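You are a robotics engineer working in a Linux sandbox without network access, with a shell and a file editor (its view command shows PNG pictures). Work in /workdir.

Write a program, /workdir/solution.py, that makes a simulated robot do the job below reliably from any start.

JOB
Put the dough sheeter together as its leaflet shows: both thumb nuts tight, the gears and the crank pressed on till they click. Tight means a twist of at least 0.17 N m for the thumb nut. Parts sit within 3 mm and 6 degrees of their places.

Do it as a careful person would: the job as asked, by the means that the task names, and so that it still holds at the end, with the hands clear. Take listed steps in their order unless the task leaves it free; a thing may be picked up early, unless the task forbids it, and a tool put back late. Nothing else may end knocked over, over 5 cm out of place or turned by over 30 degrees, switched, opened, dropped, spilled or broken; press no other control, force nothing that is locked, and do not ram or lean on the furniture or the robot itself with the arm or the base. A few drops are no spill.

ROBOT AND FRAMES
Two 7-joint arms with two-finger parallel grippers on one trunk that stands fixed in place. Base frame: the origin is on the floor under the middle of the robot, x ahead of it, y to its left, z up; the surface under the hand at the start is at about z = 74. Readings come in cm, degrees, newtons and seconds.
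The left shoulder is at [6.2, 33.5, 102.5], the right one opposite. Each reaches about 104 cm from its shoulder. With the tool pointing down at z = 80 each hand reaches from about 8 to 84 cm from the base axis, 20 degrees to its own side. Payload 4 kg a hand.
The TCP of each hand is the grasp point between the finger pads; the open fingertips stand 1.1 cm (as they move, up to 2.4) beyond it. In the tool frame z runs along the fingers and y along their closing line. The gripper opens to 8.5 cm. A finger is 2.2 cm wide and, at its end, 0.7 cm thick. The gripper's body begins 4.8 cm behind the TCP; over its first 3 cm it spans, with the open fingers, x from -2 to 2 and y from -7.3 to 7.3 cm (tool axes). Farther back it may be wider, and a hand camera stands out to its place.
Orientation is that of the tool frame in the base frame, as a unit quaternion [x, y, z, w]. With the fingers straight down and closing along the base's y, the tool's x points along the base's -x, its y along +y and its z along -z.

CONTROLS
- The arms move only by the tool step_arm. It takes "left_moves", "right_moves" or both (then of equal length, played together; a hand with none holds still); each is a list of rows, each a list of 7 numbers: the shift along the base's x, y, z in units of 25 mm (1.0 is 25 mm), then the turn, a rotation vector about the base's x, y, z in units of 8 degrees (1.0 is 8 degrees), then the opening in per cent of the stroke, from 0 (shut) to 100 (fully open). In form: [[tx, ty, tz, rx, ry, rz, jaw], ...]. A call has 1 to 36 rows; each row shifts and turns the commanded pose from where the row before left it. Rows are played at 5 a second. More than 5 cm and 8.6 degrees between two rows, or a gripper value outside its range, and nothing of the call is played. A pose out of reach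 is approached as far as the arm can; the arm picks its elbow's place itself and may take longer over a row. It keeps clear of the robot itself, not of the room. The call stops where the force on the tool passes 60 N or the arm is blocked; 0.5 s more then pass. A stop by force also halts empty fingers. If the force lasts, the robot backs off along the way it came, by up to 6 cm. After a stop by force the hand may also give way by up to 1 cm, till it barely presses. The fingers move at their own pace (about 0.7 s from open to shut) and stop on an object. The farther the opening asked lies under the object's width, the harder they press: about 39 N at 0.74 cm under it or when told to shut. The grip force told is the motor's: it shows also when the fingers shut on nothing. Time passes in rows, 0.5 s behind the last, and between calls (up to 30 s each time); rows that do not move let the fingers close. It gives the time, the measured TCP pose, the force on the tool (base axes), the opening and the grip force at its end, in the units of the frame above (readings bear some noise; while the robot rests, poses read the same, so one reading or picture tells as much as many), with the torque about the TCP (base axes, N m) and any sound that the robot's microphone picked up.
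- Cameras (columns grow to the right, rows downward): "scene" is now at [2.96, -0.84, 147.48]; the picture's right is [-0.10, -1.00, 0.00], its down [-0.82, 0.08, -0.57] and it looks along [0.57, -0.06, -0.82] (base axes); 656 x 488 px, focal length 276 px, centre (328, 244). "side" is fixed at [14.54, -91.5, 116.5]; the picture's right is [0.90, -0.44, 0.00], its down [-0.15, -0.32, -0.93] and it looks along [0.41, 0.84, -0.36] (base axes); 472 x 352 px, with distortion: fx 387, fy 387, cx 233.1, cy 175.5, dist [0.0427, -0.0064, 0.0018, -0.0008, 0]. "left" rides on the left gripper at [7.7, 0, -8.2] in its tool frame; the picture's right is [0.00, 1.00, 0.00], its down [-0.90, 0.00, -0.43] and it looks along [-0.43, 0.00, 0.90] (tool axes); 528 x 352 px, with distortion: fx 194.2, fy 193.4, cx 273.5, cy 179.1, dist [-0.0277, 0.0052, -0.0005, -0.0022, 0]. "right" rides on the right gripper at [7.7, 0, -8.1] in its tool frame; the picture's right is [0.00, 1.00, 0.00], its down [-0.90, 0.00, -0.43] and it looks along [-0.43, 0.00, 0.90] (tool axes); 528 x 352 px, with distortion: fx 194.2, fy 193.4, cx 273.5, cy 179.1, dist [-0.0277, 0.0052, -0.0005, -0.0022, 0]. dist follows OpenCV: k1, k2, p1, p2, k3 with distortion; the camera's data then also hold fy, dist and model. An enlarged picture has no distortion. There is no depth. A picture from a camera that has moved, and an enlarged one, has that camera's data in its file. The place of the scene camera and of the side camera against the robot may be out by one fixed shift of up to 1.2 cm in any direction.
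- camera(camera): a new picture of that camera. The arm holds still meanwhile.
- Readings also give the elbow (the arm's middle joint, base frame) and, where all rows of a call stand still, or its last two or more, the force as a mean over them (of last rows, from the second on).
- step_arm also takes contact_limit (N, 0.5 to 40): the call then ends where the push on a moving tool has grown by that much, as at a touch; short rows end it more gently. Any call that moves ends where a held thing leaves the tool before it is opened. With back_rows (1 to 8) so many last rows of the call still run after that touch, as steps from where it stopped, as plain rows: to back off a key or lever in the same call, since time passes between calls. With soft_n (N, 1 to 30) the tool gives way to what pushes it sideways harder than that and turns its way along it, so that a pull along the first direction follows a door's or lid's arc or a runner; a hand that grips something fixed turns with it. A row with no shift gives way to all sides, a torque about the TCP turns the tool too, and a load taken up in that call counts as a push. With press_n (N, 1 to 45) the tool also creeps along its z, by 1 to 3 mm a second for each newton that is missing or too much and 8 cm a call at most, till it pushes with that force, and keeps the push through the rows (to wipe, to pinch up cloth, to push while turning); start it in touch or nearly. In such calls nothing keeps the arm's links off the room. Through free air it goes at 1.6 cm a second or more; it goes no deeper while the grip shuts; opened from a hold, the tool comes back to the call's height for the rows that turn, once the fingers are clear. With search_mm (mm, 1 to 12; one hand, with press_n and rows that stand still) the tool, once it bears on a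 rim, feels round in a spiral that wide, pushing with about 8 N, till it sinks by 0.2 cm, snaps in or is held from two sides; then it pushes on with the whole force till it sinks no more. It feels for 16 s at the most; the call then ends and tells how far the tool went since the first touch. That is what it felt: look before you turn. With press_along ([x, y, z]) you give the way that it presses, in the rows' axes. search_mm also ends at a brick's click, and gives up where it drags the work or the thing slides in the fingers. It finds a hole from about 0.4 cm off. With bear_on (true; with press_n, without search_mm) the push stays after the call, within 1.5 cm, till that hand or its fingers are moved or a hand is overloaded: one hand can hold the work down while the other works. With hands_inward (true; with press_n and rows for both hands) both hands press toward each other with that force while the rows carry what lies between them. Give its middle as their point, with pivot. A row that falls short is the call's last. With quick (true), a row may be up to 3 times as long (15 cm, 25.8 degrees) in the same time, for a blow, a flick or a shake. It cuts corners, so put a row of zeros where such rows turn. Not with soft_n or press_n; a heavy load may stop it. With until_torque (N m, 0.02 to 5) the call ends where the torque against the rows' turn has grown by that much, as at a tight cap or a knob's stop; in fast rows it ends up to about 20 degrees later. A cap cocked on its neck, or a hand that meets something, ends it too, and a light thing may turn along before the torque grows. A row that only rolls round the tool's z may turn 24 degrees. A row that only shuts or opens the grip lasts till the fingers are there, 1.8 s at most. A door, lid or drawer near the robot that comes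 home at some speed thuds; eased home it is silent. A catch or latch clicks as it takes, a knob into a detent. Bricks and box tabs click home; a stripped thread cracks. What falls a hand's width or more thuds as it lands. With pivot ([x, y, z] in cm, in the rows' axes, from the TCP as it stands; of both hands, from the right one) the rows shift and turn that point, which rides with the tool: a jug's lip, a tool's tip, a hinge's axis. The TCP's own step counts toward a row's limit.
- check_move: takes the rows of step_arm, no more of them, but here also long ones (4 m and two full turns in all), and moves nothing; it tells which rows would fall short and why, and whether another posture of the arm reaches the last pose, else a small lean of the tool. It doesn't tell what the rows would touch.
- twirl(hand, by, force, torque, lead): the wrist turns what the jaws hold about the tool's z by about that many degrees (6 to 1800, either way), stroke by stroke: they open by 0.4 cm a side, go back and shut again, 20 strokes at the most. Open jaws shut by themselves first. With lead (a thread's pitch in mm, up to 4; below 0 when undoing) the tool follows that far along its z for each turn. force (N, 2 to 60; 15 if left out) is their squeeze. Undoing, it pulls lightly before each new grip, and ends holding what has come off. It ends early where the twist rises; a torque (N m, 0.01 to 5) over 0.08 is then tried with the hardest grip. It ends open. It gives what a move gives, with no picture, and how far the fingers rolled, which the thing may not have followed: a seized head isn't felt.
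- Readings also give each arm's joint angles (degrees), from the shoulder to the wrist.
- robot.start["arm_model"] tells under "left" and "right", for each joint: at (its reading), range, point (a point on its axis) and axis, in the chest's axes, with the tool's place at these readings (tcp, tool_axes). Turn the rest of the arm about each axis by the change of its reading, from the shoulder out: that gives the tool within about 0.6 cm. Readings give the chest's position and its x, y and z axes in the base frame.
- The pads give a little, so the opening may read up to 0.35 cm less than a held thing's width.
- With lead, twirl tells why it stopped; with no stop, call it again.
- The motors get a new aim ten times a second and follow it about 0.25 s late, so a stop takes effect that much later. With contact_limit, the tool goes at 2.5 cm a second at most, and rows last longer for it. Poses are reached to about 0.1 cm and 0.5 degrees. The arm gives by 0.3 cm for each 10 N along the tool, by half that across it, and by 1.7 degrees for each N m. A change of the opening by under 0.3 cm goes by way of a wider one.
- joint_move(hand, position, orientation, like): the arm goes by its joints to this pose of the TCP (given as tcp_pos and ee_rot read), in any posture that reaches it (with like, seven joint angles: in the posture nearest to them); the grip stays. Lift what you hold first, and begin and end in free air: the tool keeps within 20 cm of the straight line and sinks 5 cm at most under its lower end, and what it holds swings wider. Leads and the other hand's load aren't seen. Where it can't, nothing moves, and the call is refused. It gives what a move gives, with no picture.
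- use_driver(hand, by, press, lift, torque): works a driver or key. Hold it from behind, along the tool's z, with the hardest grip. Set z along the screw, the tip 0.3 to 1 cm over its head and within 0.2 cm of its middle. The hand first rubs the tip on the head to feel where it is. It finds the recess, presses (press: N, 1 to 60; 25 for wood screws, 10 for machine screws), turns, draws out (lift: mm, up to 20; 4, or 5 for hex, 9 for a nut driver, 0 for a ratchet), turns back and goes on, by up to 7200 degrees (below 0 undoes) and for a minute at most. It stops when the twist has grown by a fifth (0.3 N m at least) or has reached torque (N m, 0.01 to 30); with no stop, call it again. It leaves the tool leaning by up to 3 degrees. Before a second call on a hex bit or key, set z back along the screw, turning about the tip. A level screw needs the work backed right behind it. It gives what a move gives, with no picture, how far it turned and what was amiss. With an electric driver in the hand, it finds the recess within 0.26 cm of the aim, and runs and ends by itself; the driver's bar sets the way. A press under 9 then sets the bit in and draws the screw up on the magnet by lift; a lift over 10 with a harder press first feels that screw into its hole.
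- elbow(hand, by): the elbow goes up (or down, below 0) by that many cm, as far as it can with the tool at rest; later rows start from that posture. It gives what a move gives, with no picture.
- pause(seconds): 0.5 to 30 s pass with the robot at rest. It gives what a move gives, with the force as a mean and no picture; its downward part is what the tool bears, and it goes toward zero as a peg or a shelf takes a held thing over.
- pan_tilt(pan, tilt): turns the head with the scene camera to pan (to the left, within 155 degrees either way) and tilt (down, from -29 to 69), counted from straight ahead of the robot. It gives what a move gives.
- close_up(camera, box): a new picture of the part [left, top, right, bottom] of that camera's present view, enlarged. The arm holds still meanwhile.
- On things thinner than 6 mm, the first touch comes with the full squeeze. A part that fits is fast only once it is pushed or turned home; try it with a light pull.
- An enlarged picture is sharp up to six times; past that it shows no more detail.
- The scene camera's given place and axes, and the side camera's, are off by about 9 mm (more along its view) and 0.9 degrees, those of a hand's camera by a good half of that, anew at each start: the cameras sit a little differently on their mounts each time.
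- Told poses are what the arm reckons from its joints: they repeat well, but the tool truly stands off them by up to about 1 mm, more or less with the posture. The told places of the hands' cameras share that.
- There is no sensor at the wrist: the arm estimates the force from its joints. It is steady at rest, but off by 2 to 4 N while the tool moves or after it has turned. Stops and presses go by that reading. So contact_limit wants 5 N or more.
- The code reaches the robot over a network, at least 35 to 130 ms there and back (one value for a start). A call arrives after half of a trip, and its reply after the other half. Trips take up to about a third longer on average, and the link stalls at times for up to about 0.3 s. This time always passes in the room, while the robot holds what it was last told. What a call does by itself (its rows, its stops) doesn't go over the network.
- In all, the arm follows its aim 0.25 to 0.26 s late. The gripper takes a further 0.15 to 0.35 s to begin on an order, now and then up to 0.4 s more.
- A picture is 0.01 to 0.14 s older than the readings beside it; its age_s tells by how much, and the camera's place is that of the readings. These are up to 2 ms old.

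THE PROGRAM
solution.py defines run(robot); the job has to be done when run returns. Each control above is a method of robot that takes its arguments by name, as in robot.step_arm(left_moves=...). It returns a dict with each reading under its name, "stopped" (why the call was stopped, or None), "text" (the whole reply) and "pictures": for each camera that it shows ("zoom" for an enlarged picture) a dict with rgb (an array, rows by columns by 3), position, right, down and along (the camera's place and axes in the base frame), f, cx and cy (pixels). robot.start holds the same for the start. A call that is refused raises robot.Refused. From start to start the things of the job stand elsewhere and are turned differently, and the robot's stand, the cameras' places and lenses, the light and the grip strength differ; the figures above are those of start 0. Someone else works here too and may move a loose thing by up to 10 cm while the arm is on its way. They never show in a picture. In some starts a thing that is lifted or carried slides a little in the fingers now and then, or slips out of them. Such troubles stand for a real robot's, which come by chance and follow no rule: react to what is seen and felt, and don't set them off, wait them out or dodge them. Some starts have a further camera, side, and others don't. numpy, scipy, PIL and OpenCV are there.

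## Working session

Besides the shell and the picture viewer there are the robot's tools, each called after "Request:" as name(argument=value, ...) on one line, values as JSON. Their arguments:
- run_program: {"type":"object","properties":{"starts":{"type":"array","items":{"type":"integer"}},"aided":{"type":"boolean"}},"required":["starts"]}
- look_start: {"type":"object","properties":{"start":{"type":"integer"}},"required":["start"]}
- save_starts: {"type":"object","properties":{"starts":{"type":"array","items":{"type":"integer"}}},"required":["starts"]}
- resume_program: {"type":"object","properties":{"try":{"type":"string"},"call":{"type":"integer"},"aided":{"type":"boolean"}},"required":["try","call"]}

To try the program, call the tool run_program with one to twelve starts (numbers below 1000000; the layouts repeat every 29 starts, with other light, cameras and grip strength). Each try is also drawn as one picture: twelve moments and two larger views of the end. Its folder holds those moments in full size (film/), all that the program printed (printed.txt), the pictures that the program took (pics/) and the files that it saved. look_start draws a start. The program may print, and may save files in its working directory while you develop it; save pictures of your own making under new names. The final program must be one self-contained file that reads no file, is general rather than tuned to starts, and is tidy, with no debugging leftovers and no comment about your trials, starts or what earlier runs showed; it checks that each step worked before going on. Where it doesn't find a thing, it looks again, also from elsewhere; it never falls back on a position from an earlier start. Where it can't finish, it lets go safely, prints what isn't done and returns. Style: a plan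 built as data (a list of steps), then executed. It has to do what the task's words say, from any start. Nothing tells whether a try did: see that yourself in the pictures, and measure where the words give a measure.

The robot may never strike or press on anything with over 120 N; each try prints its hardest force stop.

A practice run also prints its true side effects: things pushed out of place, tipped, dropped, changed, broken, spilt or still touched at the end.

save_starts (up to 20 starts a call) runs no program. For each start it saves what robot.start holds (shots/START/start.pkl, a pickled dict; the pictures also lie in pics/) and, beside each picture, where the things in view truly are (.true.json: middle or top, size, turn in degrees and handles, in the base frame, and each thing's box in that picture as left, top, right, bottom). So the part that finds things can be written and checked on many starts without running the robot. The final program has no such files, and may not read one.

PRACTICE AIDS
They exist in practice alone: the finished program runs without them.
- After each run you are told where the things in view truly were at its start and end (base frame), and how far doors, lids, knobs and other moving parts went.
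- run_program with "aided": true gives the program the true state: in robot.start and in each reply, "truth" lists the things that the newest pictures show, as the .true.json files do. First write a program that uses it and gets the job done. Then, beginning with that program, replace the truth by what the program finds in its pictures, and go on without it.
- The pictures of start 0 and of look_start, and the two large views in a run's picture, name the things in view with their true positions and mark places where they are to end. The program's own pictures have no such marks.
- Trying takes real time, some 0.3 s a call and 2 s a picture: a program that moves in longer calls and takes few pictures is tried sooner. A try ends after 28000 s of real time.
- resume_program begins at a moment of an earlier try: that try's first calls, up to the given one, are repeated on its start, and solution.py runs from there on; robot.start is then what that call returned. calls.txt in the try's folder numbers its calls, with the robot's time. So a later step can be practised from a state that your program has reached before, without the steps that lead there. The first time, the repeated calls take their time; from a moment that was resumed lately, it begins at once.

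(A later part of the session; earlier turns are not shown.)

```bash
cd /workdir && cat src/70_bench.py && cat dev/wrap.py
```

```text
# ---------------------------------------------------------------------------
# Keeping track of the things
# ---------------------------------------------------------------------------

TABLE_LOW, TABLE_HIGH = np.array([18, -66]), np.array([88, 66])
BACK_ROW = np.array([20, 0])        # the leaflet may stand so much farther off
LEDGES = (1.45, 4.8, 8.84)         # heights of the frame's base, the box lid and the feed shelves
FLAT, TILTED = (1, 1, 0.06, 0.4, 0.4, 8), (1, 1, 0.8, 12, 12, 10)
STANDING = (0.6, 0.6, 0.06, 0.15, 0.15, 3)


def on_table(where):
    return shift(*where[:2, 3], TABLE) @ turn(heading(where[:, 0]) * Z)


def best_fit(views, shape, guesses, screens, unlikeliness=lambda where: 0):
    """Fit each guess of (pivot, pose, spread about the pivot, handicap); gives the best one's share and pose."""
    fits = []
    for pivot, where, spread, handicap in guesses:
        belief = Belief(pivot, spread)
        slips = [Belief(np.eye(4), (0.03, 0.03, 0.03, 0, 0, 0) if len(views) > 1 else (0,) * 6) for _ in views]
        sightings = [Sighting(view, shape, [slip, belief, Belief(inverse(pivot) @ where)], screens)
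                     for view, slip in zip(views, slips)]
        share = fit(sightings, [belief, *slips], [reach for reach in (0.6, 0.25, 0.12) if reach <= 2.5 * spread[0]])
        length, where = sum(s.lengths.sum() for s in sightings), belief.pose @ inverse(pivot) @ where
        evidence = (share - 0.2) * length - 0.25 * sum(s.unexplained() for s in sightings)
        fits.append((length, evidence, handicap + unlikeliness(where), share, where))
    usual = 1 + np.median([entry[0] for entry in fits])
    return max(fits, key=lambda entry: entry[1] / usual - entry[2])[3:]


def lying(kind, where, eye):
    """Guesses for a thing seen about so from the eye: flat on what may bear it, or else tipped."""
    middle, (flat, usual) = apply(where, kind.shape.middle), flattened(kind, where)
    height, handicap = lowest(kind.shape, flat) - TABLE, 0 if usual else 0.03
    yield pose(middle), where, TILTED, handicap + 0.05
    for level in {kind.racked * usual, 0, *LEDGES}:
        if abs(height - level) < 1.2 and distance(flat, where)[1] < 25:
            move = pose((eye - middle) / (eye - middle)[2] * (level - height))
            yield from ((move @ pose(middle), move @ flat @ phase, FLAT, handicap) for phase in kind.phases)


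class Bench:
    """What is known of the things on the table."""

    def __init__(self):
        self.things, self.frame = [], Thing(FRAME, None, np.eye(4))
        self.missed = []        # things as they were last seen, before they went missing
        self.ground = []        # places where something has been seen to lie on the table
        self.lane = []          # poses through which the frame is about to be pushed

    @property
    def machine(self):
        return [thing for thing in self.things if thing.seat is not None]

    @property
    def aloft(self):
        """A place in free air over the middle of the table."""
        return np.array([np.mean(self.ground, 0)[0] - 4, 0, CLEAR_HEIGHT + 8])

    def others(self, *left_out):
        return [thing for thing in self.things if thing not in left_out]

    def screens(self, *left_out):
        return [(thing.kind.shape, thing.pose, 0.03) for thing in self.others(*left_out)]

    def sighting(self, view, thing):
        sighting = Sighting(view, thing.kind.shape, [Belief(thing.pose)], self.screens(thing))
        sighting.outline()
        return sighting

    def unexplained(self, view, *left_out):
        """A copy of a view in which the edges of the known things count for little."""
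        view = copy.copy(view)
        view.credit = view.credit.copy()
        for sighting in (self.sighting(view, thing) for thing in self.others(*left_out)):
            ends = np.round([sighting.pixels + way * sighting.along for way in (-0.5, 0.5)]).astype(int)
            for start, end, scale in zip(*ends.tolist(), sighting.scale):
                cv2.line(view.credit, start, end, 0.45, min(round(0.25 * scale) + 2, 30))
        return view

    def loose(self, kind):
        return [thing for thing in self.things if thing.kind is kind and thing.loose]

    def seated(self, step):
        """The part that is on a step's seat, if any."""
        return next((thing for thing in self.machine
                     if thing.kind is step.kind and np.allclose(thing.seat[:3, 3], step.seat)), None)

    def forget(self, thing):
        self.things.remove(thing)
        self.missed.append(thing)

    def lacks(self, kind):
        return kind.count - sum(thing.kind is kind for thing in self.things)

    def outward(self, point):
        """A short step from a point over the frame toward the nearer of its long sides."""
        return 2 * np.sign(apply(inverse(self.frame.pose), point)[1]) * self.frame.pose[:3, 1]

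    def levels(self, low, high):
        """The heights at which a part may have come to lie in a region."""
        points = np.vstack([apply(thing.pose, thing.kind.shape.feelers) for thing in self.things])
        top = points[((points[:, :2] > low) & (points[:, :2] < high)).all(1), 2].max(initial=0) - TABLE
        return [level for level in sorted((0, 0.6, 3, 13, *LEDGES)) if level <= max(top + 0.5, 3)]

    def place_frame(self, where):
        if self.frame not in self.things:
            self.things.append(self.frame)
        for thing in self.machine:
            thing.pose = where @ thing.seat

    def find_frame(self, search, low, high):
        """Search for the frame with all that is on it; tells whether it was found."""
        solids = [apply(thing.seat, solid) for thing in self.machine[1:] for solid in thing.kind.shape.solids]
        kind = replace(FRAME, shape=Shape(FRAME.shape.solids + solids, spacing=0.4)) if solids else FRAME
        found = search.find(kind, [], low, high)
        if self.frame.pose is not None:
            places = [pose(offset) @ on_table(self.frame.pose) for offset in grid((-1.5, 0, 1.5), (-1.5, 0, 1.5), [0])]
            found += [search.judge(kind, where, search.masks[None].astype(np.float32), []) for where in places]
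        merit, where = max(found, key=lambda entry: entry[0], default=(0, None))
        if merit > LEAST_MERIT:
            self.place_frame(where)
        return merit > LEAST_MERIT

    def doubt(self, thing):
        """It counts against a place that things of this kind have more than once gone missing there."""
        near = [other.kind is thing.kind and np.linalg.norm(other.middle - thing.middle) < 3 for other in self.missed]
        return 0.06 * max(sum(near) - 0.5, 0)

    def likeliest(self, view, kind, low, high, leaning):
        """A few things of a kind that a view seems to show and that are not known yet."""
        levels = self.levels(low, high) if any(thing.kind is kind for thing in self.missed) else [0]
        found = Search(self.unexplained(view)).find(askew(kind) if leaning else kind, self.things, low, high, 2, levels)
        found = [(merit, Thing(kind, where)) for merit, where in found]
        return [thing for merit, thing in best_first((merit - self.doubt(thing), thing) for merit, thing in found)
                if merit > 0.21]

    def add_found(self, search, kind, low, high):
        """Take note of the things of a kind that a first view of the table shows."""
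        for merit, where in search.find(kind, self.things, low, high, kind.count):
            if merit > (0.28 if kind.grips else 0.21):
                self.things.append(Thing(kind, where))
            if merit > 0.45:
                self.ground.append(self.things[-1].middle[:2])

    def track_frame(self, view):
        """Fit the frame, with all that is on it, to a view; tells whether it is still about there."""
        belief = Belief(on_table(self.frame.pose), STANDING)
        share = fit([Sighting(view, thing.kind.shape, [belief, Belief(thing.seat)], self.screens(thing))
                     for thing in self.machine], [belief])
        if share > LEAST_MERIT:
            self.place_frame(belief.pose)
        return share > LEAST_MERIT

    def track_hold(self, view, hand):
        """Fit the held part to a view; it may have slid or turned between the pads."""
        tool, thing = view.carrier.pose, hand.held
        guesses = [(tool, tool @ hand.hold, (0.2, 0.15, 0.08, 1, 3, 1), 0)]
        guesses += [(tool, tool @ shift(x, 0, z) @ turn(pitch * Y) @ hand.hold, (0.6, 0.15, 0.6, 3, 15, 3), 0.03)
                    for x, z, pitch in grid((-0.8, 0, 0.8), (-0.6, 0, 0.6), (-20, 0, 20))]
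        share, thing.pose = best_fit([view], thing.kind.shape, guesses, self.screens(thing),
                                     lambda where: np.dot(distance(tool, where @ inverse(hand.hold)), (0.03, 0.003)))
        if share > LEAST_MERIT:
            hand.hold = inverse(tool) @ thing.pose
        thing.pose = tool @ hand.hold

    def fit_loose(self, views, thing, guesses):
        """Fit a loose thing, which has to rest on something; gives how well it fits."""
        def unlikeliness(where):
            return 0.12 * max(0.25, abs(footing(kind.shape, where, others)))

        kind, others = thing.kind, self.others(thing)
        share, where = best_fit(views, kind.shape, guesses, self.screens(thing), unlikeliness)
        share *= borne(Thing(kind, where), others)
        if share > LEAST_MERIT:
            thing.pose = where
        return share

    def settle(self, view, thing):
        """Fit a thing that has been studied to a last view before it is taken; False if it has gone."""
        guesses = [(pose(thing.middle), thing.pose, (1, 1, 0.06, 1, 1, 8), 0),
                   (pose(thing.middle), thing.pose, TILTED, 0.1)]
        return self.sighting(view, thing).shown < 0.4 or self.fit_loose([view], thing, guesses) > LEAST_MERIT

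    def track_neighbours(self, search, thing):
        view = search.view
        if view.contains(view.pixels(self.frame.middle)):
            self.track_frame(view)
        for other in self.others(thing, *self.machine):
            if view.contains(view.pixels(other.middle)) and other.kind is not LEAFLET:
                merit, where = search.judge(other.kind, other.pose, search.tint_map(other.kind, []),
                                            self.screens(other))
                other.pose = where if merit > LEAST_MERIT + 0.1 else other.pose

    def study(self, views, thing):
        """Find a loose thing anew in close views from different sides; gives how well it fits them."""
        self.track_neighbours(Search(views[0]), thing)
        views = [self.unexplained(view, thing) for view in views]
        kind, others, searches = thing.kind, self.others(thing), [Search(view) for view in views]
        low, high, poses = thing.middle[:2] - 4.5, thing.middle[:2] + 4.5, [thing.pose]
        ways = [(kind, self.levels(low, high))]
        if any(other.kind is kind for other in self.missed):
            ways.append((askew(kind), self.levels(low, high)[1::2]))
        for way, levels in ways:
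            for search in searches:
                found = (where for _, where in search.candidates(way, others, low, high, 1, levels))
                poses += itertools.islice(distinct(kind, found), 4)
            guesses = [guess for where in distinct(kind, poses) for guess in lying(kind, where, views[0].pose[:3, 3])]
            self.fit_loose(views, thing, guesses)
            share = self.least_share(views, thing)
            if share > kind.plain + 0.12:
                break
        return share

    def least_share(self, views, thing):
        """How well a thing fits the worst of the views that show it."""
        sightings = (self.sighting(view, thing) for view in views)
        return min((fit([s], [], [0.12]) * min(1, s.shown + 0.4) for s in sightings if s.shown > 0.2), default=0)

    def seat_miss(self, view, thing, seats, way):
        """Fit a part that has been let go; gives how far and by what angle it is off the nearest seat."""
        kind, frame = thing.kind, self.frame.pose
        guesses = [(frame @ seat, frame @ seat @ phase, (0.1, 0.1, 0.05, 1, 1, 1), 0)
                   for seat in seats for phase in kind.phases]
        guesses += [(where, where, (0.6, 0.6, 0.6, 10, 10, 10), 0.25)
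                    for where in [thing.pose] + [pose(out * unit(way)) @ frame @ seats[0] for out in (0, 0.8, 1.6)]]
        share, where = best_fit([view], kind.shape, guesses, self.screens(thing))
        if share < 0.7 * LEAST_MERIT:
            return math.inf, math.inf
        thing.pose = where
        return min((distance(frame @ seat @ phase, where) for seat in seats for phase in kind.phases), key=sum)

    def free_spots(self, thing, up):
        """Poses in which a thing can be set down that way up, with room round it."""
        def cells(points):
            return np.round(2 * (np.asarray(points)[..., :2] - TABLE_LOW)).astype(np.int32)

        free = np.full(cells(TABLE_HIGH)[::-1], 1, np.uint8)
        taken = [apply(other.pose, other.kind.shape.vertices) for other in self.others(thing)]
        for outline in taken + [apply(where, box((-12, 24), 10, 0)) for where in [self.frame.pose, *self.lane]]:
            cv2.fillConvexPoly(free, cv2.convexHull(cells(outline)), 0)
        room = cv2.distanceTransform(free, cv2.DIST_L2, 3) / 2
        known = cv2.rectangle(np.zeros_like(room), cv2.boundingRect(cells(self.ground)), 1.5, cv2.FILLED)
        room = np.minimum(room, cv2.fillConvexPoly(known, cv2.convexHull(cells(self.ground)), 6))
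        places = grid(*[np.arange(a, b, 2) for a, b in zip(TABLE_LOW, TABLE_HIGH)], [TABLE])
        ways = [yaw @ resting(thing.kind, up) for yaw in yaws(thing.kind, up, 30)]
        rooms = np.array([sample(room, cells(places[:, None] + apply(way, thing.kind.shape.feelers[::4]))).min((1, 2))
                          for way in ways]).T
        merits = rooms.max(1) - np.linalg.norm((places - [45, 0, TABLE]) / [10, 20, 1], axis=1)
        spots = []
        for _ in range(8):
            k = np.where(rooms.max(1) > 1, merits, -np.inf).argmax()
            spots += [pose(places[k]) @ way for way, space in zip(ways, rooms[k]) if space > 1]
            merits[np.linalg.norm(places - places[k], axis=1) < 9] = -np.inf
        return spots
# ---- development wrapper: logs, overlays, saved state ----
import pickle, time, os, traceback, io
np.set_printoptions(precision=2, suppress=True, linewidth=200)
_G = globals(); _log = None; _F = None; _n = [0]; _truth = {}
_TN = {'frame': 'sheeter frame', 'scraper': 'roller scraper', 'crank': 'crank handle'}
def log(*a):
    if _log: print('%6.1f' % _F.link.readings['time'], *a, file=_log, flush=True)
_K = {k.name: k for k in KINDS + [FRAME]}
class _P(pickle.Pickler):
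    def persistent_id(s, o):
        if isinstance(o, Kind): return ('kind', o.name)
        if isinstance(o, type) and _G.get(o.__name__) is o and o.__module__ == Kind.__module__: return ('class', o.__name__)
        if _F and o is _F.link.robot: return ('robot', 0)
class _U(pickle.Unpickler):
    robot = None
    def persistent_load(s, p): return _K[p[1]] if p[0] == 'kind' else _G[p[1]] if p[0] == 'class' else s.robot
def _dump(o, f): _P(open(f, 'wb')).dump(o)
def _load(f, robot=None):
    u = _U(open(f, 'rb')); u.robot = robot; return u.load()
def _vget(s): return {k: v for k, v in s.__dict__.items() if k not in ('smooth', 'edge_pixels')}
def _vset(s, d):
    View.__init__(s, dict(rgb=d['rgb'], f=1, cx=0, cy=0), None, None); s.__dict__.update(d)
View.__getstate__, View.__setstate__ = _vget, _vset
def _err(thing):
    c = [t for t in _truth.get('now', []) if t['name'] == _TN.get(thing.kind.name, thing.kind.name)]
    if not c: return ''
    m = apply(thing.pose, (3.95, 5, 0)) if thing.kind is CRANK else thing.middle
    t = min(c, key=lambda t: np.linalg.norm(m - t['centre']))
    return 'ERR %s tilt %s' % (m - t['centre'], t['tilt'])
def _where(thing):
    w = thing.pose
    return '%s yaw %.1f up %s low %.2f' % (thing.middle, heading(w[:, 0]), w[2, :3], lowest(thing.kind.shape, w) - TABLE)
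def overlay(view, bench, things, label):
    im = view.rgb[:, :, ::-1].copy(); sc = max(1, 700 / im.shape[1]); im = cv2.resize(im, None, fx=sc, fy=sc, interpolation=cv2.INTER_CUBIC); sh = []
    for t in things:
        s = Sighting(view, t.kind.shape, [Belief(t.pose)], bench.screens(t)); s.search(0.12); m = s.matches(0.05)[1]
        sh.append((m @ s.lengths, s.lengths.sum()))
        for p, k in zip(s.pixels, m):
            cv2.circle(im, tuple(int(a) for a in np.round(((p + .5) * sc - .5) * 16)), 12, (0, 255, 0) if k > 0.25 else (255, 0, 255), -1, cv2.LINE_AA, 4)
    a, b = np.sum(sh, 0) if sh else (0, 0)
    cv2.putText(im, '%s %.2f' % (label, a / max(b, 1)), (5, 18), 0, 0.6, (255, 0, 0), 2)
    return im, '%.2f/%.0f' % (a / max(b, 1), b)
def _watch(name):
    inner = getattr(Bench, name)
    def outer(self, view, *a, **k):
        if not _log: return inner(self, view, *a, **k)
        _n[0] += 1; n = _n[0]; t0 = time.process_time()
        _dump((self, view, a, k, _truth.get('now')), 'dbg/%03d_%s.pkl' % (n, name))
        before = self.frame.pose if name == 'track_frame' else a[0].hold if name == 'track_hold' else a[0].pose
        r = inner(self, view, *a, **k); dt = time.process_time() - t0
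        t = self.frame if name == 'track_frame' else a[0].held if name == 'track_hold' else a[0]
        if name == 'study':
            (a0, s0), (a1, s1) = [overlay(v, self, [t], '%d %s %s' % (n, name, t.kind.name)) for v in view]
            im, sh = np.hstack([a0, cv2.resize(a1, (a1.shape[1] * a0.shape[0] // a1.shape[0], a0.shape[0]))]), '%.2f/(%s %s)' % (r, s0, s1)
        else: im, sh = overlay(view, self, self.machine if t is self.frame else [t], '%d %s %s' % (n, name, t.kind.name))
        cv2.imwrite('dbg/%03d_%s.jpg' % (n, name), im)
        d = difference(inverse(a[0].hold), inverse(before)) if name == 'track_hold' else difference(before, t.pose)
        log('  #%d %s %s %s d%s' % (n, name, t.kind.name, sh, d), np.array(r) if name == 'seat_miss' else _where(t) if name in ('settle', 'study') else '', _err(t), '%.1fs' % dt)
        return r
    setattr(Bench, name, outer)
for _m in ('track_frame', 'track_hold', 'settle', 'study', 'seat_miss'): _watch(_m)
_add = Bench.add_found
def _add2(self, search, kind, *a, **k):
    n0 = len(self.things); t0 = time.process_time()
    if _log and not hasattr(search, 'n'):
        _n[0] += 1; search.n = _n[0]; _dump((self, search.view, (kind,) + a, k, _truth.get('now')), 'dbg/%03d_add_found.pkl' % search.n)
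    r = _add(self, search, kind, *a, **k)
    if _log:
        log('  #%d found %s' % (search.n, kind.name), *['%s %s' % (t.middle, _err(t)) for t in self.things[n0:]], '%.1fs' % (time.process_time() - t0))
        if kind is KINDS[-1] or self.missed or len(self.machine) > 1: cv2.imwrite('dbg/%03d_add_found.jpg' % search.n, overlay(search.view, self, self.things, '%d seek %s' % (search.n, kind.name))[0])
    return r
Bench.add_found = _add2
_lk = Bench.likeliest
def _lk2(self, search, kind, *a):
    if _log: _n[0] += 1; _dump((self, search.view, (kind,) + a, {}, _truth.get('now')), 'dbg/%03d_likeliest.pkl' % _n[0])
    r = _lk(self, search, kind, *a)
    if _log:
        if r: log('  #%d likeliest %s' % (_n[0], kind.name), *['%s %s' % (t.middle, _err(t)) for t in r])
        cv2.imwrite('dbg/%03d_likeliest.jpg' % _n[0], overlay(search.view, self, r, '%d seek %s' % (_n[0], kind.name))[0])
    return r
Bench.likeliest = _lk2
_ff = Bench.find_frame
def _ff2(self, search, *a):
    if _log: _n[0] += 1; _dump((self, search.view, a, {}, _truth.get('now')), 'dbg/%03d_find_frame.pkl' % _n[0])
    r = _ff(self, search, *a)
    if _log:
        im, sh = overlay(search.view, self, self.machine, '%d frame' % _n[0]); cv2.imwrite('dbg/%03d_find_frame.jpg' % _n[0], im); log('  #%d find_frame' % _n[0], r, sh, _err(self.frame) if r else '')
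    return r
Bench.find_frame = _ff2
_call = Link.call
def _call2(self, control, **a):
    try: r = _call(self, control, **a)
    except Setback as e: log('    REFUSED', str(e)[:150], a.get('position')); raise
    self.count = getattr(self, 'count', 0) + 1
    if 'truth' in r and control in ('close_up', 'camera'):
        old = _truth.get('now', []) if _truth.get('n') == self.count - 1 else []
        _truth.update(now=old + r['truth'], n=self.count)
    h = a.get('hand') or ('left' if 'left_moves' in a else 'right' if 'right_moves' in a else None)
    opts = {k: v for k, v in a.items() if k in ('contact_limit', 'press_n', 'search_mm', 'until_torque', 'by', 'soft_n')}
    if h and (r['stopped'] or r.get('heard') or set(opts) - {'contact_limit'}):
        log('    c%d' % self.count, control, h, opts, r[h + '_tcp_pos'], 'F', r[h + '_wrist_force'], 'T', r[h + '_torque'], 'w', r[h + '_grip_width'], (r['stopped'] or '').split('; the commanded')[0][:150], r.get('heard') or '', r.get('fingers rolled', ''))
        if 'search_mm' in a and _G.get('VERBOSE'): log(r['text'])
    return r
Link.call = _call2
def _trace(cls, name, after):
    inner = getattr(cls, name)
    def outer(self, *a, **k):
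        t0 = time.process_time(); r = None
        try:
            r = inner(self, *a, **k); return r
        finally:
            if _log: log(' ', name, after(self, r, *a), '%.1fs' % (time.process_time() - t0))
    setattr(cls, name, outer)
def _tilt(t): return np.degrees(np.arccos(np.clip(-t[2, 2], -1, 1)))
_trace(Fitter, 'route', lambda s, r, t, *a: t.kind.name + (' %s cost %.1f w %.1f tilts %s open %s %s' % (r.hand, r.cost, r.grasp.width, [round(_tilt(v.empty[0])) for v in r.visits], [v.opening for v in r.visits], [b.kind.name for b in r.blockers] or '') if r else ' NONE'))
_trace(Fitter, 'pick', lambda s, r, t, *a: '%s %s w %.2f' % (t.kind.name, r, s.hand.width))
_trace(Fitter, 'set_down', lambda s, r, *a: str(s.hand.tool[:3, 3]))
_trace(Fitter, 'calibrate', lambda s, r, n: '%s %s frame %s %s' % (n, difference(CAMERA_MOUNT, s.hands[n].mount.pose), _where(s.bench.frame), _err(s.bench.frame)))
_trace(Fitter, 'feel_home', lambda s, r, goal, *a: 'tool-goal in frame %s rot %s' % (s.bench.frame.pose[:3, :3].T @ (s.hand.tool - goal)[:3, 3], s.bench.frame.pose[:3, :3].T @ turn_of(s.hand.tool @ inverse(goal))))
_trace(Fitter, 'tip_merit', lambda s, r, t, w: '%.2f %s' % (r or 0, _err(Thing(t.kind, w))))
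_trace(Fitter, 'needed_pushes', lambda s, r: str(r[0]))
_trace(Fitter, 'push_frame', lambda s, r, p: '%s -> %s' % (p, _where(s.bench.frame)))
_trace(Fitter, 'shove', lambda s, r, t: '%s tilt %.0f %s' % (s.hand.name, _tilt(s.hand.tool), _where(t)))
_trace(Fitter, 'hand_over', lambda s, r, g: 'w %.2f' % s.hand.width)
_pick = Fitter.pick; _drop = {}
def _pick2(self, thing, route):
    r = _pick(self, thing, route); step = _drop.get('step')
    if r and step and thing.kind is step.kind:
        hand, rng = self.hand, _drop['rng']; _drop['step'] = None; visit = route.visits[-1]
        if rng.uniform() < 0.25:
            low = [t for t in visit.loaded if t[2, 3] > visit.loaded[0][2, 3] + 9.5][::-1]; hand.follow(low); hand.way_out = visit.loaded; how = 'lift'
        else:
            f = rng.uniform(0.3, 1.0); t = arm_at(hand.name, hand.joints * (1 - f) + f * joints_for(hand.name, route.visits[0].loaded[-1]))[1]
            hand.travel(t, self.bench.things); how = 'carry %.2f' % f
        hand.follow([hand.aim @ turn(rng.normal(0, 4, 3))]); thing.pose, hand.held = hand.tool @ hand.hold, None
        log('DROP', how, thing.kind.name, hand.tool[:3, 3]); hand.set_jaws(min(hand.width + 2, STROKE))
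        raise Missing(thing, 'DROP')
    return r
Fitter.pick = _pick2
_print = print
def print(*a, **k):
    if 'file' not in k: log(*a)
    if 'file' in k or not str(a[0]).startswith(('Done', 'NOT DONE', 'Setback')): _print(*a, **k)
def run(robot):
    global _log, _F
    os.makedirs('dbg', exist_ok=True); _log = open('log.txt', 'w'); first = 0; t0 = time.time(); c0 = time.process_time()
    if _G.get('RESUME'):
        first = RESUME[1]; _F = _load('/workdir/runs/%s/dbg/state%d.pkl' % RESUME, robot)
    else: _F = Fitter(robot)
    ok = True
    try:
        for i, step in list(enumerate(PLAN))[first:_G.get('LAST', 99) + 1]:
            _dump(_F, 'dbg/state%d.pkl' % i); log('STEP %d call %d real %.0f cpu %.0f: %s' % (i, getattr(_F.link, 'count', 0), time.time() - t0, time.process_time() - c0, step.text))
            if i in _G.get('DROP', ()) and step.action is Fitter.fit:
                _drop.update(step=step, rng=np.random.default_rng([i, int(1000 * abs(_F.bench.ground[3][0]))]))
                if _drop['rng'].uniform() > _G.get('CHANCE', 1): _drop['step'] = None
            ok = _F.carry_out(step)
            if not ok: break
        _dump(_F, 'dbg/state%d.pkl' % (i + 1)); log('END call %d' % _F.link.count)
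        if i == len(PLAN) - 1 or not ok: _F.stand_down()
    except Exception:
        ok = False; print(traceback.format_exc()[-900:])
    print('ALL DONE' if ok else 'FAILED', 'step', i, 'sim %.0f real %.0f cpu %.0f' % (_F.link.readings['time'], time.time() - t0, time.process_time() - c0))
```

```bash
cd /workdir && sed -n 300,406p src/75_fitter.py && cat src/80_plan.py
```

```text
            elif route.blockers:
                self.move_aside(route.blockers[0], depth + 1)
                thing.studied = False
            else:
                with self.trying(route.visits[-1].empty[0]):
                    taken = self.pick(thing, route)
                if taken:
                    return route
        raise Setback(f"the {thing.kind.name} could not be taken up")

    def hand_over(self, grasp):
        """Pass what is held to the other hand, which takes it by that grasp."""
        giver, taker, thing = self.hand, self.hands[OTHER[self.hand.name]], self.hand.held
        where = meeting(self.bench.aloft, {giver.name: giver.grasp, taker.name: grasp})
        giver.travel(where @ giver.grasp.pose, self.bench.things)
        taker.travel(where @ grasp.pose @ shift(z=-12), self.bench.others(thing))
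        self.bench.track_hold(giver.look(apply(where, thing.kind.shape.corners + box(2, 2, 2))), giver)
        goal = giver.tool @ giver.hold @ grasp.pose
        taker.opening, taker.way_out = min(grasp.width + 2, STROKE), [goal, taker.aim]
        taker.go([goal @ shift(z=-7), goal], stride=1, contact_limit=TOUCH + 2)
        giver.follow([giver.aim])
        try:
            taker.take(thing, grasp, goal)
        except Missing as missing:
            raise Setback(f"the {taker.name} hand could not take the {thing.kind.name} over") from missing
        self.hand, giver.held, giver.way_out = taker, None, [giver.aim @ shift(z=-12)]
        giver.set_jaws(min(giver.width + 2, STROKE))
        self.use(taker.name)

    def let_go(self, visit):
        """Open the fingers and back them off."""
        hand, thing = self.hand, self.hand.held
        thing.pose, hand.held = hand.tool @ hand.hold, None
        hand.way_out = [hand.aim @ inverse(visit.empty[0]) @ tool for tool in visit.empty]
        hand.set_jaws(visit.opening)
        hand.follow([hand.aim @ shift(z=-STAND_OFF)], 1.5)

    def set_down(self, spots=()):
        """Put what is in the hand on the table, on one of these spots if it can."""
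        hand, thing = self.use(self.hand.name), self.hand.held
        ups = (*thing.kind.ups, thing.pose[2, :3], -hand.hold[2, :3])
        choices = itertools.chain([spots], (self.bench.free_spots(thing, up) for up in ups))
        visits = (self.onward(Berth([spot @ s for spot in choice for s in thing.kind.symmetries]), roughly)
                  for choice in choices if choice for roughly in (False, True))
        visit = next(filter(None, visits), None)
        if visit is None:
            raise Setback(f"there is no place to set the {thing.kind.name} down")
        with self.trying(visit.loaded[0]):
            hand.travel(visit.loaded[-1], self.bench.things)
            hand.way_out = visit.loaded
            hand.go(beyond(visit.loaded, 5)[::-1])
            hand.follow([visit.loaded[0], shift(z=-1.2) @ visit.loaded[0]], 0.4, contact_limit=TOUCH)
            if hand.tool[2, 3] > visit.loaded[0][2, 3] + 1.7:
                raise Setback(f"the {thing.kind.name} met something above the table")
        self.let_go(visit)

    def move_aside(self, thing, depth=0):
        """Set a part down where there is room, if possible lying so that it can go on to its seat.

        Gives False if it could only be shoved a little.
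        """
        kind = thing.kind
        steps = [step for step in PLAN if step.kind is kind and step.action is Fitter.fit]
        step = steps[sum(other.kind is kind for other in self.bench.machine)]

        def berth(spots, costs=0.0):
            return Berth([spot @ symmetry for spot in spots for symmetry in kind.symmetries], costs=costs)

        def onward_costs(spots):
            things = self.as_built(step) + [other for other in self.bench.others(thing) if other.loose]
            leg = best_route(kind, [self.seat_berth(step), berth(spots)], things, dict.fromkeys(HANDS, 0))
            legs = [leg and best_route(kind, [berth([spot])], things, {leg.hand: 0}, [leg.grasp]) for spot in spots]
            return np.repeat([leg.cost if leg else math.inf for leg in legs], len(kind.symmetries))

        def routes(_):
            for foresee, up in itertools.product((True, False), kind.ups):
                spots = self.bench.free_spots(thing, up)
                if spots:
                    yield self.route(thing, [berth(spots, onward_costs(spots) if foresee else 0.0)])
            yield self.route(thing, [], choices=grasps(kind) + skewed_grasps(kind))

        route = self.fetch(thing, routes, depth)
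        if route:
            self.set_down([visit.pose for visit in route.visits[:-1]])
        elif not self.uncover(thing):
            self.shove(thing)
            return False
        return True

    def uncover(self, thing):
        """Take off a shelf that overhangs a fallen part, till the part is out; tells whether there is one."""
        for step in PLAN:
            shelf = self.bench.seated(step) if step.kind is SHELF else None
            if shelf and gap(thing.kind.shape, [shift(z=rise) @ thing.pose for rise in (3, 6, 9)], shelf, 4.0) < 4:
                shelf.seat, shelf.way, shelf.studied = None, step.way, True
                self.move_aside(shelf)
                if not any(self.move_aside(thing) for _ in range(5)):
                    raise Setback(f"the {thing.kind.name} is still out of reach")
                self.fit(step)
                return True
        return False

    def shove(self, thing):
        """Push a part that no grasp reaches out into the open."""
        thing.studied = False
        for name, tool, end in shoves(thing, self.bench.frame, self.bench.others(thing)):
            if all(distance(tool, other)[0] > 1 for other in self.shunned):


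# ---------------------------------------------------------------------------
# The job, in the leaflet's order
# ---------------------------------------------------------------------------

@dataclass(eq=False)
class Step:
    """seat and way are in the frame's axes; the part comes in straight from seat + way."""
    text: str
    action: callable
    kind: Kind = None
    seat: tuple = None
    way: np.ndarray = None
    clicks: bool = False
    spins: bool = False     # the part may sit turned any way about its shaft

    @property
    def seats(self):
        return [pose(self.seat) @ way for way in (about(X, 24) if self.spins else self.kind.symmetries)]


PLAN = [
    Step("find the frame and the parts", Fitter.survey),
    Step("have the frame within reach", Fitter.bring_near),
    Step("make room round the frame", Fitter.make_room),
    Step("lay the scraper in the base's channel", Fitter.fit, SCRAPER, (0, 0, 1.45), 2.5 * Z),
    Step("lay the steel roller in the lower slots", Fitter.fit, STEEL_ROLLER, (0, 0, 7.2), 3.5 * Z),
    Step("slide a bearing block in at the gear end", Fitter.fit, BLOCK, (9.8, 0, 8.2), 7.5 * Z),
    Step("slide a bearing block in at the plain end", Fitter.fit, BLOCK, (-9.8, 0, 8.2), 7.5 * Z),
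    Step("lay the blue roller on the blocks", Fitter.fit, BLUE_ROLLER, (0, 0, 11.46), 5 * Z),
    Step("set a feed shelf on the pins of the studs' side", Fitter.fit, SHELF, (0, 6, 8.58), 2.2 * Z),
    Step("set a feed shelf on the pins of the other side", Fitter.fit, SHELF, (0, -6, 8.58), 2.2 * Z),
    Step("set a bearing cap on the gear end", Fitter.fit, CAP, (9.8, 0, 12.26), 4.5 * Z),
    Step("set a bearing cap on the plain end", Fitter.fit, CAP, (-9.8, 0, 12.26), 4.5 * Z),
    Step("lay the tie bar over the studs", Fitter.fit, TIE_BAR, (0, 2.7, 15.27), 3.8 * Z),
    Step("put a thumb nut on the gear end's stud", Fitter.fit, NUT, (9.8, 2.7, 16.8), 2.3 * Z),
    Step("screw the gear end's thumb nut tight", Fitter.screw, NUT, (9.8, 2.7, 16.07), 0.73 * Z),
    Step("put a thumb nut on the plain end's stud", Fitter.fit, NUT, (-9.8, 2.7, 16.8), 2.3 * Z),
    Step("screw the plain end's thumb nut tight", Fitter.screw, NUT, (-9.8, 2.7, 16.07), 0.73 * Z),
    Step("press the brass gear on the steel roller", Fitter.fit, BRASS_GEAR, (11.7, 0, 7.2), 4.8 * X, clicks=True),
    Step("press the black gear on the blue roller", Fitter.fit, BLACK_GEAR, (11.7, 0, 11.46), 2.6 * X, clicks=True),
    Step("stand the gear guard in its pocket", Fitter.fit, GUARD, (12.05, 0, 4.0), 10.7 * Z),
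    Step("press the crank on the steel roller", Fitter.fit, CRANK, (13.28, 0, 7.2), 2.8 * X, clicks=True, spins=True),
    Step("see that the shelves and the guard still sit", Fitter.recheck),
]


def run(robot):
    fitter, left = Fitter(robot), list(PLAN)
    while left and fitter.carry_out(left[0]):
        print("Done:", left.pop(0).text)
    fitter.stand_down()
    for step in left:
        print("NOT DONE:", step.text)
```

```bash
cd /workdir && cat src/65_robot.py src/50_arm.py
```

```text
# ---------------------------------------------------------------------------
# Working the robot
# ---------------------------------------------------------------------------

class Setback(Exception):
    """Something did not go as planned; the step may be tried again."""


class Missing(Setback):
    """A part is not where it was taken to be."""

    def __init__(self, thing, how):
        super().__init__(f"the {thing.kind.name} {how}")
        self.thing = thing


class Link:
    """The robot's controls, with its latest readings."""

    def __init__(self, robot):
        self.robot, self.readings = robot, dict(robot.start)
        self.lenses, self.sounds = robot.start["pictures"], []

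    def call(self, control, **arguments):
        try:
            reply = getattr(self.robot, control)(**arguments)
        except self.robot.Refused as refusal:
            raise Setback(f"{control} was refused: {refusal}") from refusal
        self.readings.update(reply)
        self.sounds += [reply["heard"]] if reply.get("heard") else []
        return reply

    def picture(self, camera, points, focal):
        """A picture of points (in the camera's frame), joined from enlargements at least that sharp."""
        lens = self.lenses[camera]
        size, centre = np.array(lens["rgb"].shape[1::-1]), np.array([lens["cx"], lens["cy"]])
        pixels = np.clip(points[:, :2] / np.maximum(points[:, 2:], 1) * lens["f"] + centre, 0, size)
        middle, extent = (pixels.min(0) + pixels.max(0)) / 2, np.maximum(np.ptp(pixels, axis=0), size / 6)
        counts = np.ceil(extent / size * focal / lens["f"]).astype(int)
        stride = size * (extent / counts / size).max()
        half = np.minimum(stride + 3, size) / 2
        reach = np.minimum(counts * stride, size) / 2 - stride / 2
        middle = np.clip(middle, reach + stride / 2, size - reach - stride / 2)
        tiles = []
        for place in itertools.product(*map(np.linspace, middle - reach, middle + reach, counts)):
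            place = np.clip(place, half, size - half)
            reply = self.call("close_up", camera=camera, box=np.r_[place - half, place + half].tolist())
            tiles.append(reply["pictures"]["zoom"])
        return joined(tiles)


def joined(tiles):
    """One picture made of enlargements that were taken from the same place."""
    focal = tiles[0]["f"]
    corners = np.array([(np.array([(0, 0), tile["rgb"].shape[1::-1]]) - [tile["cx"], tile["cy"]])
                        * focal / tile["f"] for tile in tiles])
    low, whole = corners[:, 0].min(0), None
    size = np.round(corners[:, 1].max(0) - low).astype(int).tolist()
    for tile, (corner, _) in zip(tiles, corners):
        scale = focal / tile["f"]
        whole = cv2.warpAffine(tile["rgb"], np.c_[scale * np.eye(2), corner - low + (scale - 1) / 2], size, whole,
                               borderMode=cv2.BORDER_REPLICATE if whole is None else cv2.BORDER_TRANSPARENT)
    return dict(tiles[-1], rgb=whole, f=focal, cx=-low[0], cy=-low[1])


def told_pose(picture):
    axes = np.c_[picture["right"], picture["down"], picture["along"]]
    return pose(picture["position"], Rotation.from_matrix(axes).as_matrix())


class Head:
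    def __init__(self, link):
        self.link, self.mount = link, Belief(np.eye(4), (0.9, 0.9, 1.3, 0.5, 0.5, 0.5))

    def look(self, points):
        self.link.call("pan_tilt", pan=0, tilt=60)
        camera = told_pose(self.link.call("camera", camera="scene")["pictures"]["scene"])
        picture = self.link.picture("scene", apply(inverse(camera), points), 1300)
        return View(picture, Belief(told_pose(picture)), self.mount)

    def align(self, view, seeming, true):
        """Find how the camera sits, from where the frame seems to stand and where it does."""
        self.mount.pose = inverse(view.carrier.pose) @ pose((true - seeming)[:3, 3]) @ view.pose
        share = fit([Sighting(view, FRAME.shape, [Belief(true)])], [self.mount], (0.6, 0.4, 0.25, 0.12))
        if share < LEAST_MERIT or max(distance(self.mount.prior, self.mount.pose)) > 6:
            self.mount.pose = self.mount.prior
            raise Setback("the head and the hands do not see the frame in the same place")


class Hand:
    """One arm with its gripper and its camera."""

    def __init__(self, link, name):
        self.link, self.name = link, name
        self.aim, self.opening, self.way_out = self.tool, STROKE, []
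        self.mount = Belief(CAMERA_MOUNT, (0.5,) * 6)
        self.rest = MIRROR[name] @ shift(30, 60, 105) @ turn(-90 * Z) @ DOWN @ MIRROR[name]
        self.held = self.grasp = self.hold = None     # the thing, how it was taken, and its pose in the tool
        self.tries = 0                                # how often it has been offered to its seat

    def reading(self, name):
        return np.array(self.link.readings[f"{self.name}_{name}"], float)

    @property
    def tool(self):
        return pose(self.reading("tcp_pos"), Rotation.from_quat(self.reading("ee_rot")).as_matrix())

    @property
    def joints(self):
        return self.reading("joint angles")

    @property
    def width(self):
        return round(float(self.reading("grip_width")), 2)

    def check_hold(self, reply):
        if self.held and (self.width < 0.1 or "left the tool" in (reply["stopped"] or "")):
            thing, self.held = self.held, None
            thing.pose = self.tool @ self.hold
            raise Missing(thing, "slipped out of the fingers")

    def follow(self, path, stride=4.0, angle=8.0, **options):
        """Go straight from pose to pose; gives the reply of the last call."""
        poses = [self.aim]
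        for goal in path:
            poses += between(poses[-1], goal, stride, angle)
        for first in range(0, len(poses) - 1, 36):
            pairs = list(itertools.pairwise(poses[first:first + 37]))
            rows = [np.r_[(b - a)[:3, 3] / 2.5, turn_of(b @ inverse(a)) / 8, 100 * self.opening / STROKE].tolist()
                    for a, b in pairs]
            reply = self.link.call("step_arm", **{f"{self.name}_moves": rows}, **options)
            self.aim = pairs[-1][1]
            if "press_n" in options or "measured" in (reply["stopped"] or ""):
                self.aim = self.tool
            elif reply["stopped"]:
                on_the_way = [where for a, b in pairs for where in between(a, b, 0.03)]
                self.aim = min(on_the_way, key=lambda where: np.linalg.norm(where[:3, 3] - self.reading("tcp_pos")))
            self.check_hold(reply)
            if reply["stopped"]:
                break
        return reply

    def go(self, path, **options):
        """Follow a path that has to be free."""
        stopped = self.follow(path, **options)["stopped"]
        length, angle = distance(self.tool, path[-1])
        if stopped or length > 0.7 or angle > 3:
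            self.aim = self.tool
            raise Setback(f"the {self.name} hand fell short: {stopped}")

    def set_jaws(self, opening):
        self.opening = opening
        self.follow([self.aim])

    def take(self, thing, grasp, goal):
        """Shut the fingers on a thing, with the tool about at the goal that the grasp asks for."""
        (x, _, z), opening = difference(self.tool, goal)[:3], self.opening
        self.set_jaws(0)
        if not max(grasp.width - grasp.play - 0.45, 0.1) < self.width < grasp.width + 0.25:
            self.set_jaws(opening)
            raise Missing(thing, "is not between the fingers")
        self.held, self.grasp, self.hold, self.tries = thing, grasp, shift(x, 0, z) @ inverse(grasp.pose), 0

    def sweep(self, stations):
        """The tool's poses while the joints go from station to station."""
        return np.array([arm_at(self.name, joints)[1] for a, b in itertools.pairwise(stations)
                         for joints in np.linspace(a, b, 3 + int(abs(b - a).max() / 6))])

    def keeps_clear(self, tools, things):
        """Whether the hand and its load come no nearer to the things on the way than at its ends."""
        bodies = [(hand_shape(STROKE), tools)]
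        if self.held:
            bodies.append((self.held.kind.shape, tools @ self.hold))
        return all(gap(shape, path, thing, 1.5) > gap(shape, path[[0, -1]], thing, 1.5) - 0.2
                   for shape, path in bodies for thing in things)

    def travel(self, goal, things):
        """Go by the joints through free air, in an arc over the things if need be."""
        self.withdraw()
        start, end = self.joints, joints_for(self.name, goal)
        things = [thing for thing in things if thing is not self.held]
        up = -np.eye(7)[1]
        detours = ([], [(start + end) / 2 + 12 * up], [start + 12 * up, end + 12 * up],
                   [start + 28 * up, end + 28 * up])
        detour = next((stops for stops in detours if self.keeps_clear(self.sweep([start, *stops, end]), things)), None)
        if detour is None:
            raise Setback(f"the {self.name} hand has no free way")
        for where, joints in [(arm_at(self.name, stop)[1], stop) for stop in detour] + [(goal, end)]:
            self.swing_to(where, joints)

    def swing_to(self, goal, joints):
        try:
            reply = self.link.call("joint_move", hand=self.name, position=goal[:3, 3].tolist(), like=joints.tolist(),
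                                   orientation=Rotation.from_matrix(goal[:3, :3]).as_quat().tolist())
        except Setback:
            return self.go([*self.sweep([self.joints, joints])[1:-1], goal], stride=2.5)
        self.aim = self.tool if reply["stopped"] else goal
        self.check_hold(reply)
        if reply["stopped"]:
            raise Setback(f"the {self.name} hand was stopped: {reply['stopped']}")

    def way_up(self, tool):
        return [shift(z=2.5) @ tool, *climb(self.name, shift(z=2.5) @ tool)]

    def withdraw(self):
        """Go up into free air, by what is left of the planned way out."""
        path, self.way_out = self.way_out, []
        if path:
            nearest = np.argmin([distance(self.aim, where)[0] for where in path])
            self.follow(path[min(nearest + 1, len(path) - 1):])

    def look(self, points, focal=190):
        picture = self.link.picture(self.name, apply(inverse(self.tool @ self.mount.pose), points), focal)
        tool = pose(self.tool[:3, 3], (told_pose(picture) @ inverse(CAMERA_MOUNT))[:3, :3])
        view = View(picture, Belief(tool), self.mount)
        view.screens = [(fingers_shape(round(self.width, 1)), tool, 0.04)]
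        return view

    def viewpoint(self, target, things, handicap):
        """The handiest free pose from which the camera sees a point, as (cost, tool pose)."""
        outward = np.cross(unit((target - apply(MIRROR[self.name], SHOULDER)) * [1, 1, 0]), Z)
        tools = []
        for slant, bearing in [(0, 0), *itertools.product((20, 40, 55), range(0, 360, 30))]:
            lean = turn(bearing * Z) @ turn(slant * Y) @ turn(-bearing * Z)
            eye = target + lean[:3, 2] / lean[2, 2] * (CLEAR_HEIGHT + 12 - target[2])
            tools += [pose(eye) @ way @ yaw for way in (lean, turn(0 * Z), turn(20 * outward), turn(40 * outward))
                      for yaw in about(Z, 12)]
        tools = np.array(tools) @ turn(15 * Y) @ DOWN @ pose(-CAMERA_MOUNT[:3, 3])
        local = np.array([apply(inverse(tool @ CAMERA_MOUNT), target) for tool in tools])
        off_middle = np.linalg.norm(local[:, :2] / local[:, 2:] + (0, 0.2), axis=1)
        costs = strain(self.name, tools) + np.linalg.norm(local, axis=1) / 5 + 6 * off_middle
        costs += abs(joints_for(self.name, tools) - self.joints).max(1) / 150
        costs[(off_middle > 0.85) | (local[:, 2] < 0)] = math.inf
        best = math.inf, None
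        for k in np.argsort(costs):
            if costs[k] >= best[0]:
                break
            cost = costs[k] + handicap(tools[k])
            if cost < best[0] and all(gap(hand_shape(STROKE), tools[k], thing, 2.0) >= 2 for thing in things):
                best = cost, tools[k]
        return best


# ---------------------------------------------------------------------------
# The robot's build
# ---------------------------------------------------------------------------

HANDS = ("left", "right")
OTHER = dict(zip(HANDS, HANDS[::-1]))
STROKE = 8.5
DOWN = turn(180 * Y)
CAMERA_MOUNT = shift(7.7, 0, -8.1) @ turn(-25.5 * Y) @ turn(90 * Z)

# The left arm; the right one is its mirror image.
SHOULDER = np.array([6.0, 33.0, 102.5])
UPPER_ARM, FOREARM, WRIST = 42.08, 31.45, 30.95
JOINT_RANGE = np.array([(-150, 150), (-60, 110), (-90, 90), (14, 142), (-160, 160), (-113, 113), (-168, 168)])
UPRIGHTS = np.array([(-2, 0), (9, -36)])    # the neck and the other arm, seen from above
MIRROR = {"left": np.eye(4), "right": np.diag([1.0, -1, 1, 1])}


def fingertip(opening):
    """How far the fingertips stand beyond the TCP."""
    return math.sqrt(5.75 ** 2 - (opening / 2 - 0.57) ** 2) - 3.3


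def finger_solids(opening):
    y, z = opening / 2, fingertip(opening)
    knee, high = 6.4 + 0.14 * opening, -5.9 + 0.27 * opening
    return mirrored(1, [
        box(1.1, (y, y + 0.7), (z - 3.75, z)),
        box(0.7, (y + 0.7, y + 1.3), (z - 3.75, z - 0.6)),
        prism(0, 1.5, [(y + 0.7, z - 3), (y + 1.5, z - 3), (y + 3.2, z - 4.3), (y + 3.2, z - 5.6), (y, z - 5.6)]),
        prism(0, 1.6, [(y + 1, z - 5.6), (y + 3.1, z - 5.2), (knee, high), (knee - 0.4, -9.5), (3, -10)]),
        prism(0, 2.05, [(y + 0.2, z - 3.8), (y + 1.5, z - 3.8), (2.4, -8), (0.6, -8)])])


@functools.cache
def fingers_shape(opening):
    return Shape([], bulk=finger_solids(opening))


@functools.cache
def hand_shape(opening):
    """The gripper with its camera and the wrist, in the tool's frame."""
    return Shape(finger_solids(opening) + [
        box(2, 3.9, (-8, -4.8)), lathe(2, (0, 0), [(-7.6, 3.4), (-9.5, 4.1), (-15, 4.1)], 12),
        box((-5.8, -3), 2.2, (-12.3, -8)), box((3, 10.2), 1.7, (-12, -7.7)), box((0, 8.3), 5.2, (-17.5, -13.7)),
        lathe(2, (0, 0), [(-15, 4.9), (-36, 4.9)], 12)], spacing=0.4)


def joints_for(hand, tools):
    """Joint angles, with the elbow up, for an array of tool poses."""
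    tools = MIRROR[hand] @ np.asarray(tools) @ MIRROR[hand]
    x, y, z = np.moveaxis(tools[..., :3, 3] - WRIST * tools[..., :3, 2] - SHOULDER, -1, 0)
    out, swing = np.hypot(x, y), np.arctan2(y, x)
    bend = np.arccos(np.clip((out ** 2 + z ** 2 - UPPER_ARM ** 2 - FOREARM ** 2)
                             / (2 * UPPER_ARM * FOREARM), -1, 1))
    lean = np.arctan2(out, z) - np.arctan2(FOREARM * np.sin(bend), UPPER_ARM + FOREARM * np.cos(bend))
    forearm = Rotation.from_euler("ZY", np.c_[swing.ravel(), (lean + bend).ravel()]).inv()
    rest = forearm.as_matrix().reshape(*x.shape, 3, 3) @ tools[..., :3, :3]
    way = np.where(rest[..., 0, 2] < -0.5 * abs(rest[..., 1, 2]), -1, 1)
    return np.degrees(np.stack([
        -swing, lean, 0 * x, bend, np.arctan2(way * rest[..., 1, 2], way * rest[..., 0, 2]),
        way * np.arccos(np.clip(rest[..., 2, 2], -1, 1)),
        np.arctan2(-way * rest[..., 2, 1], way * rest[..., 2, 0])], axis=-1))


def arm_at(hand, joints):
    """The elbow's place and the tool's pose at these joint angles."""
    a, b, c, d, e, f, g = joints
    elbow = pose(SHOULDER) @ turn(-a * Z) @ turn(b * Y) @ shift(z=UPPER_ARM) @ turn(c * Z)
    tool = (elbow @ turn(d * Y) @ shift(z=FOREARM) @ turn(e * Z) @ turn(f * Y)
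            @ shift(z=WRIST) @ turn((g + 180) * Z))
    return (MIRROR[hand] @ elbow)[:3, 3], MIRROR[hand] @ tool @ MIRROR[hand]


def leeway(hand, tools):
    """How many degrees the tightest joint has left; below zero the pose is out of reach or too near the robot."""
    joints = joints_for(hand, tools)
    ends = (MIRROR[hand] @ np.asarray(tools))[..., None, :2, 2:] @ [(0, -WRIST), (1, 1)]
    room = np.linalg.norm(ends - UPRIGHTS[..., None], axis=-2).min((-1, -2)) - 18
    return np.minimum(np.minimum(joints - JOINT_RANGE[:, 0], JOINT_RANGE[:, 1] - joints).min(-1), 4 * room)


def followable(hand, path):
    """Whether the arm can go along these poses without taking another posture."""
    jumps = abs(np.diff(joints_for(hand, path), axis=0))
    return leeway(hand, path).min() > 0 and jumps.max(initial=0) < 40
```

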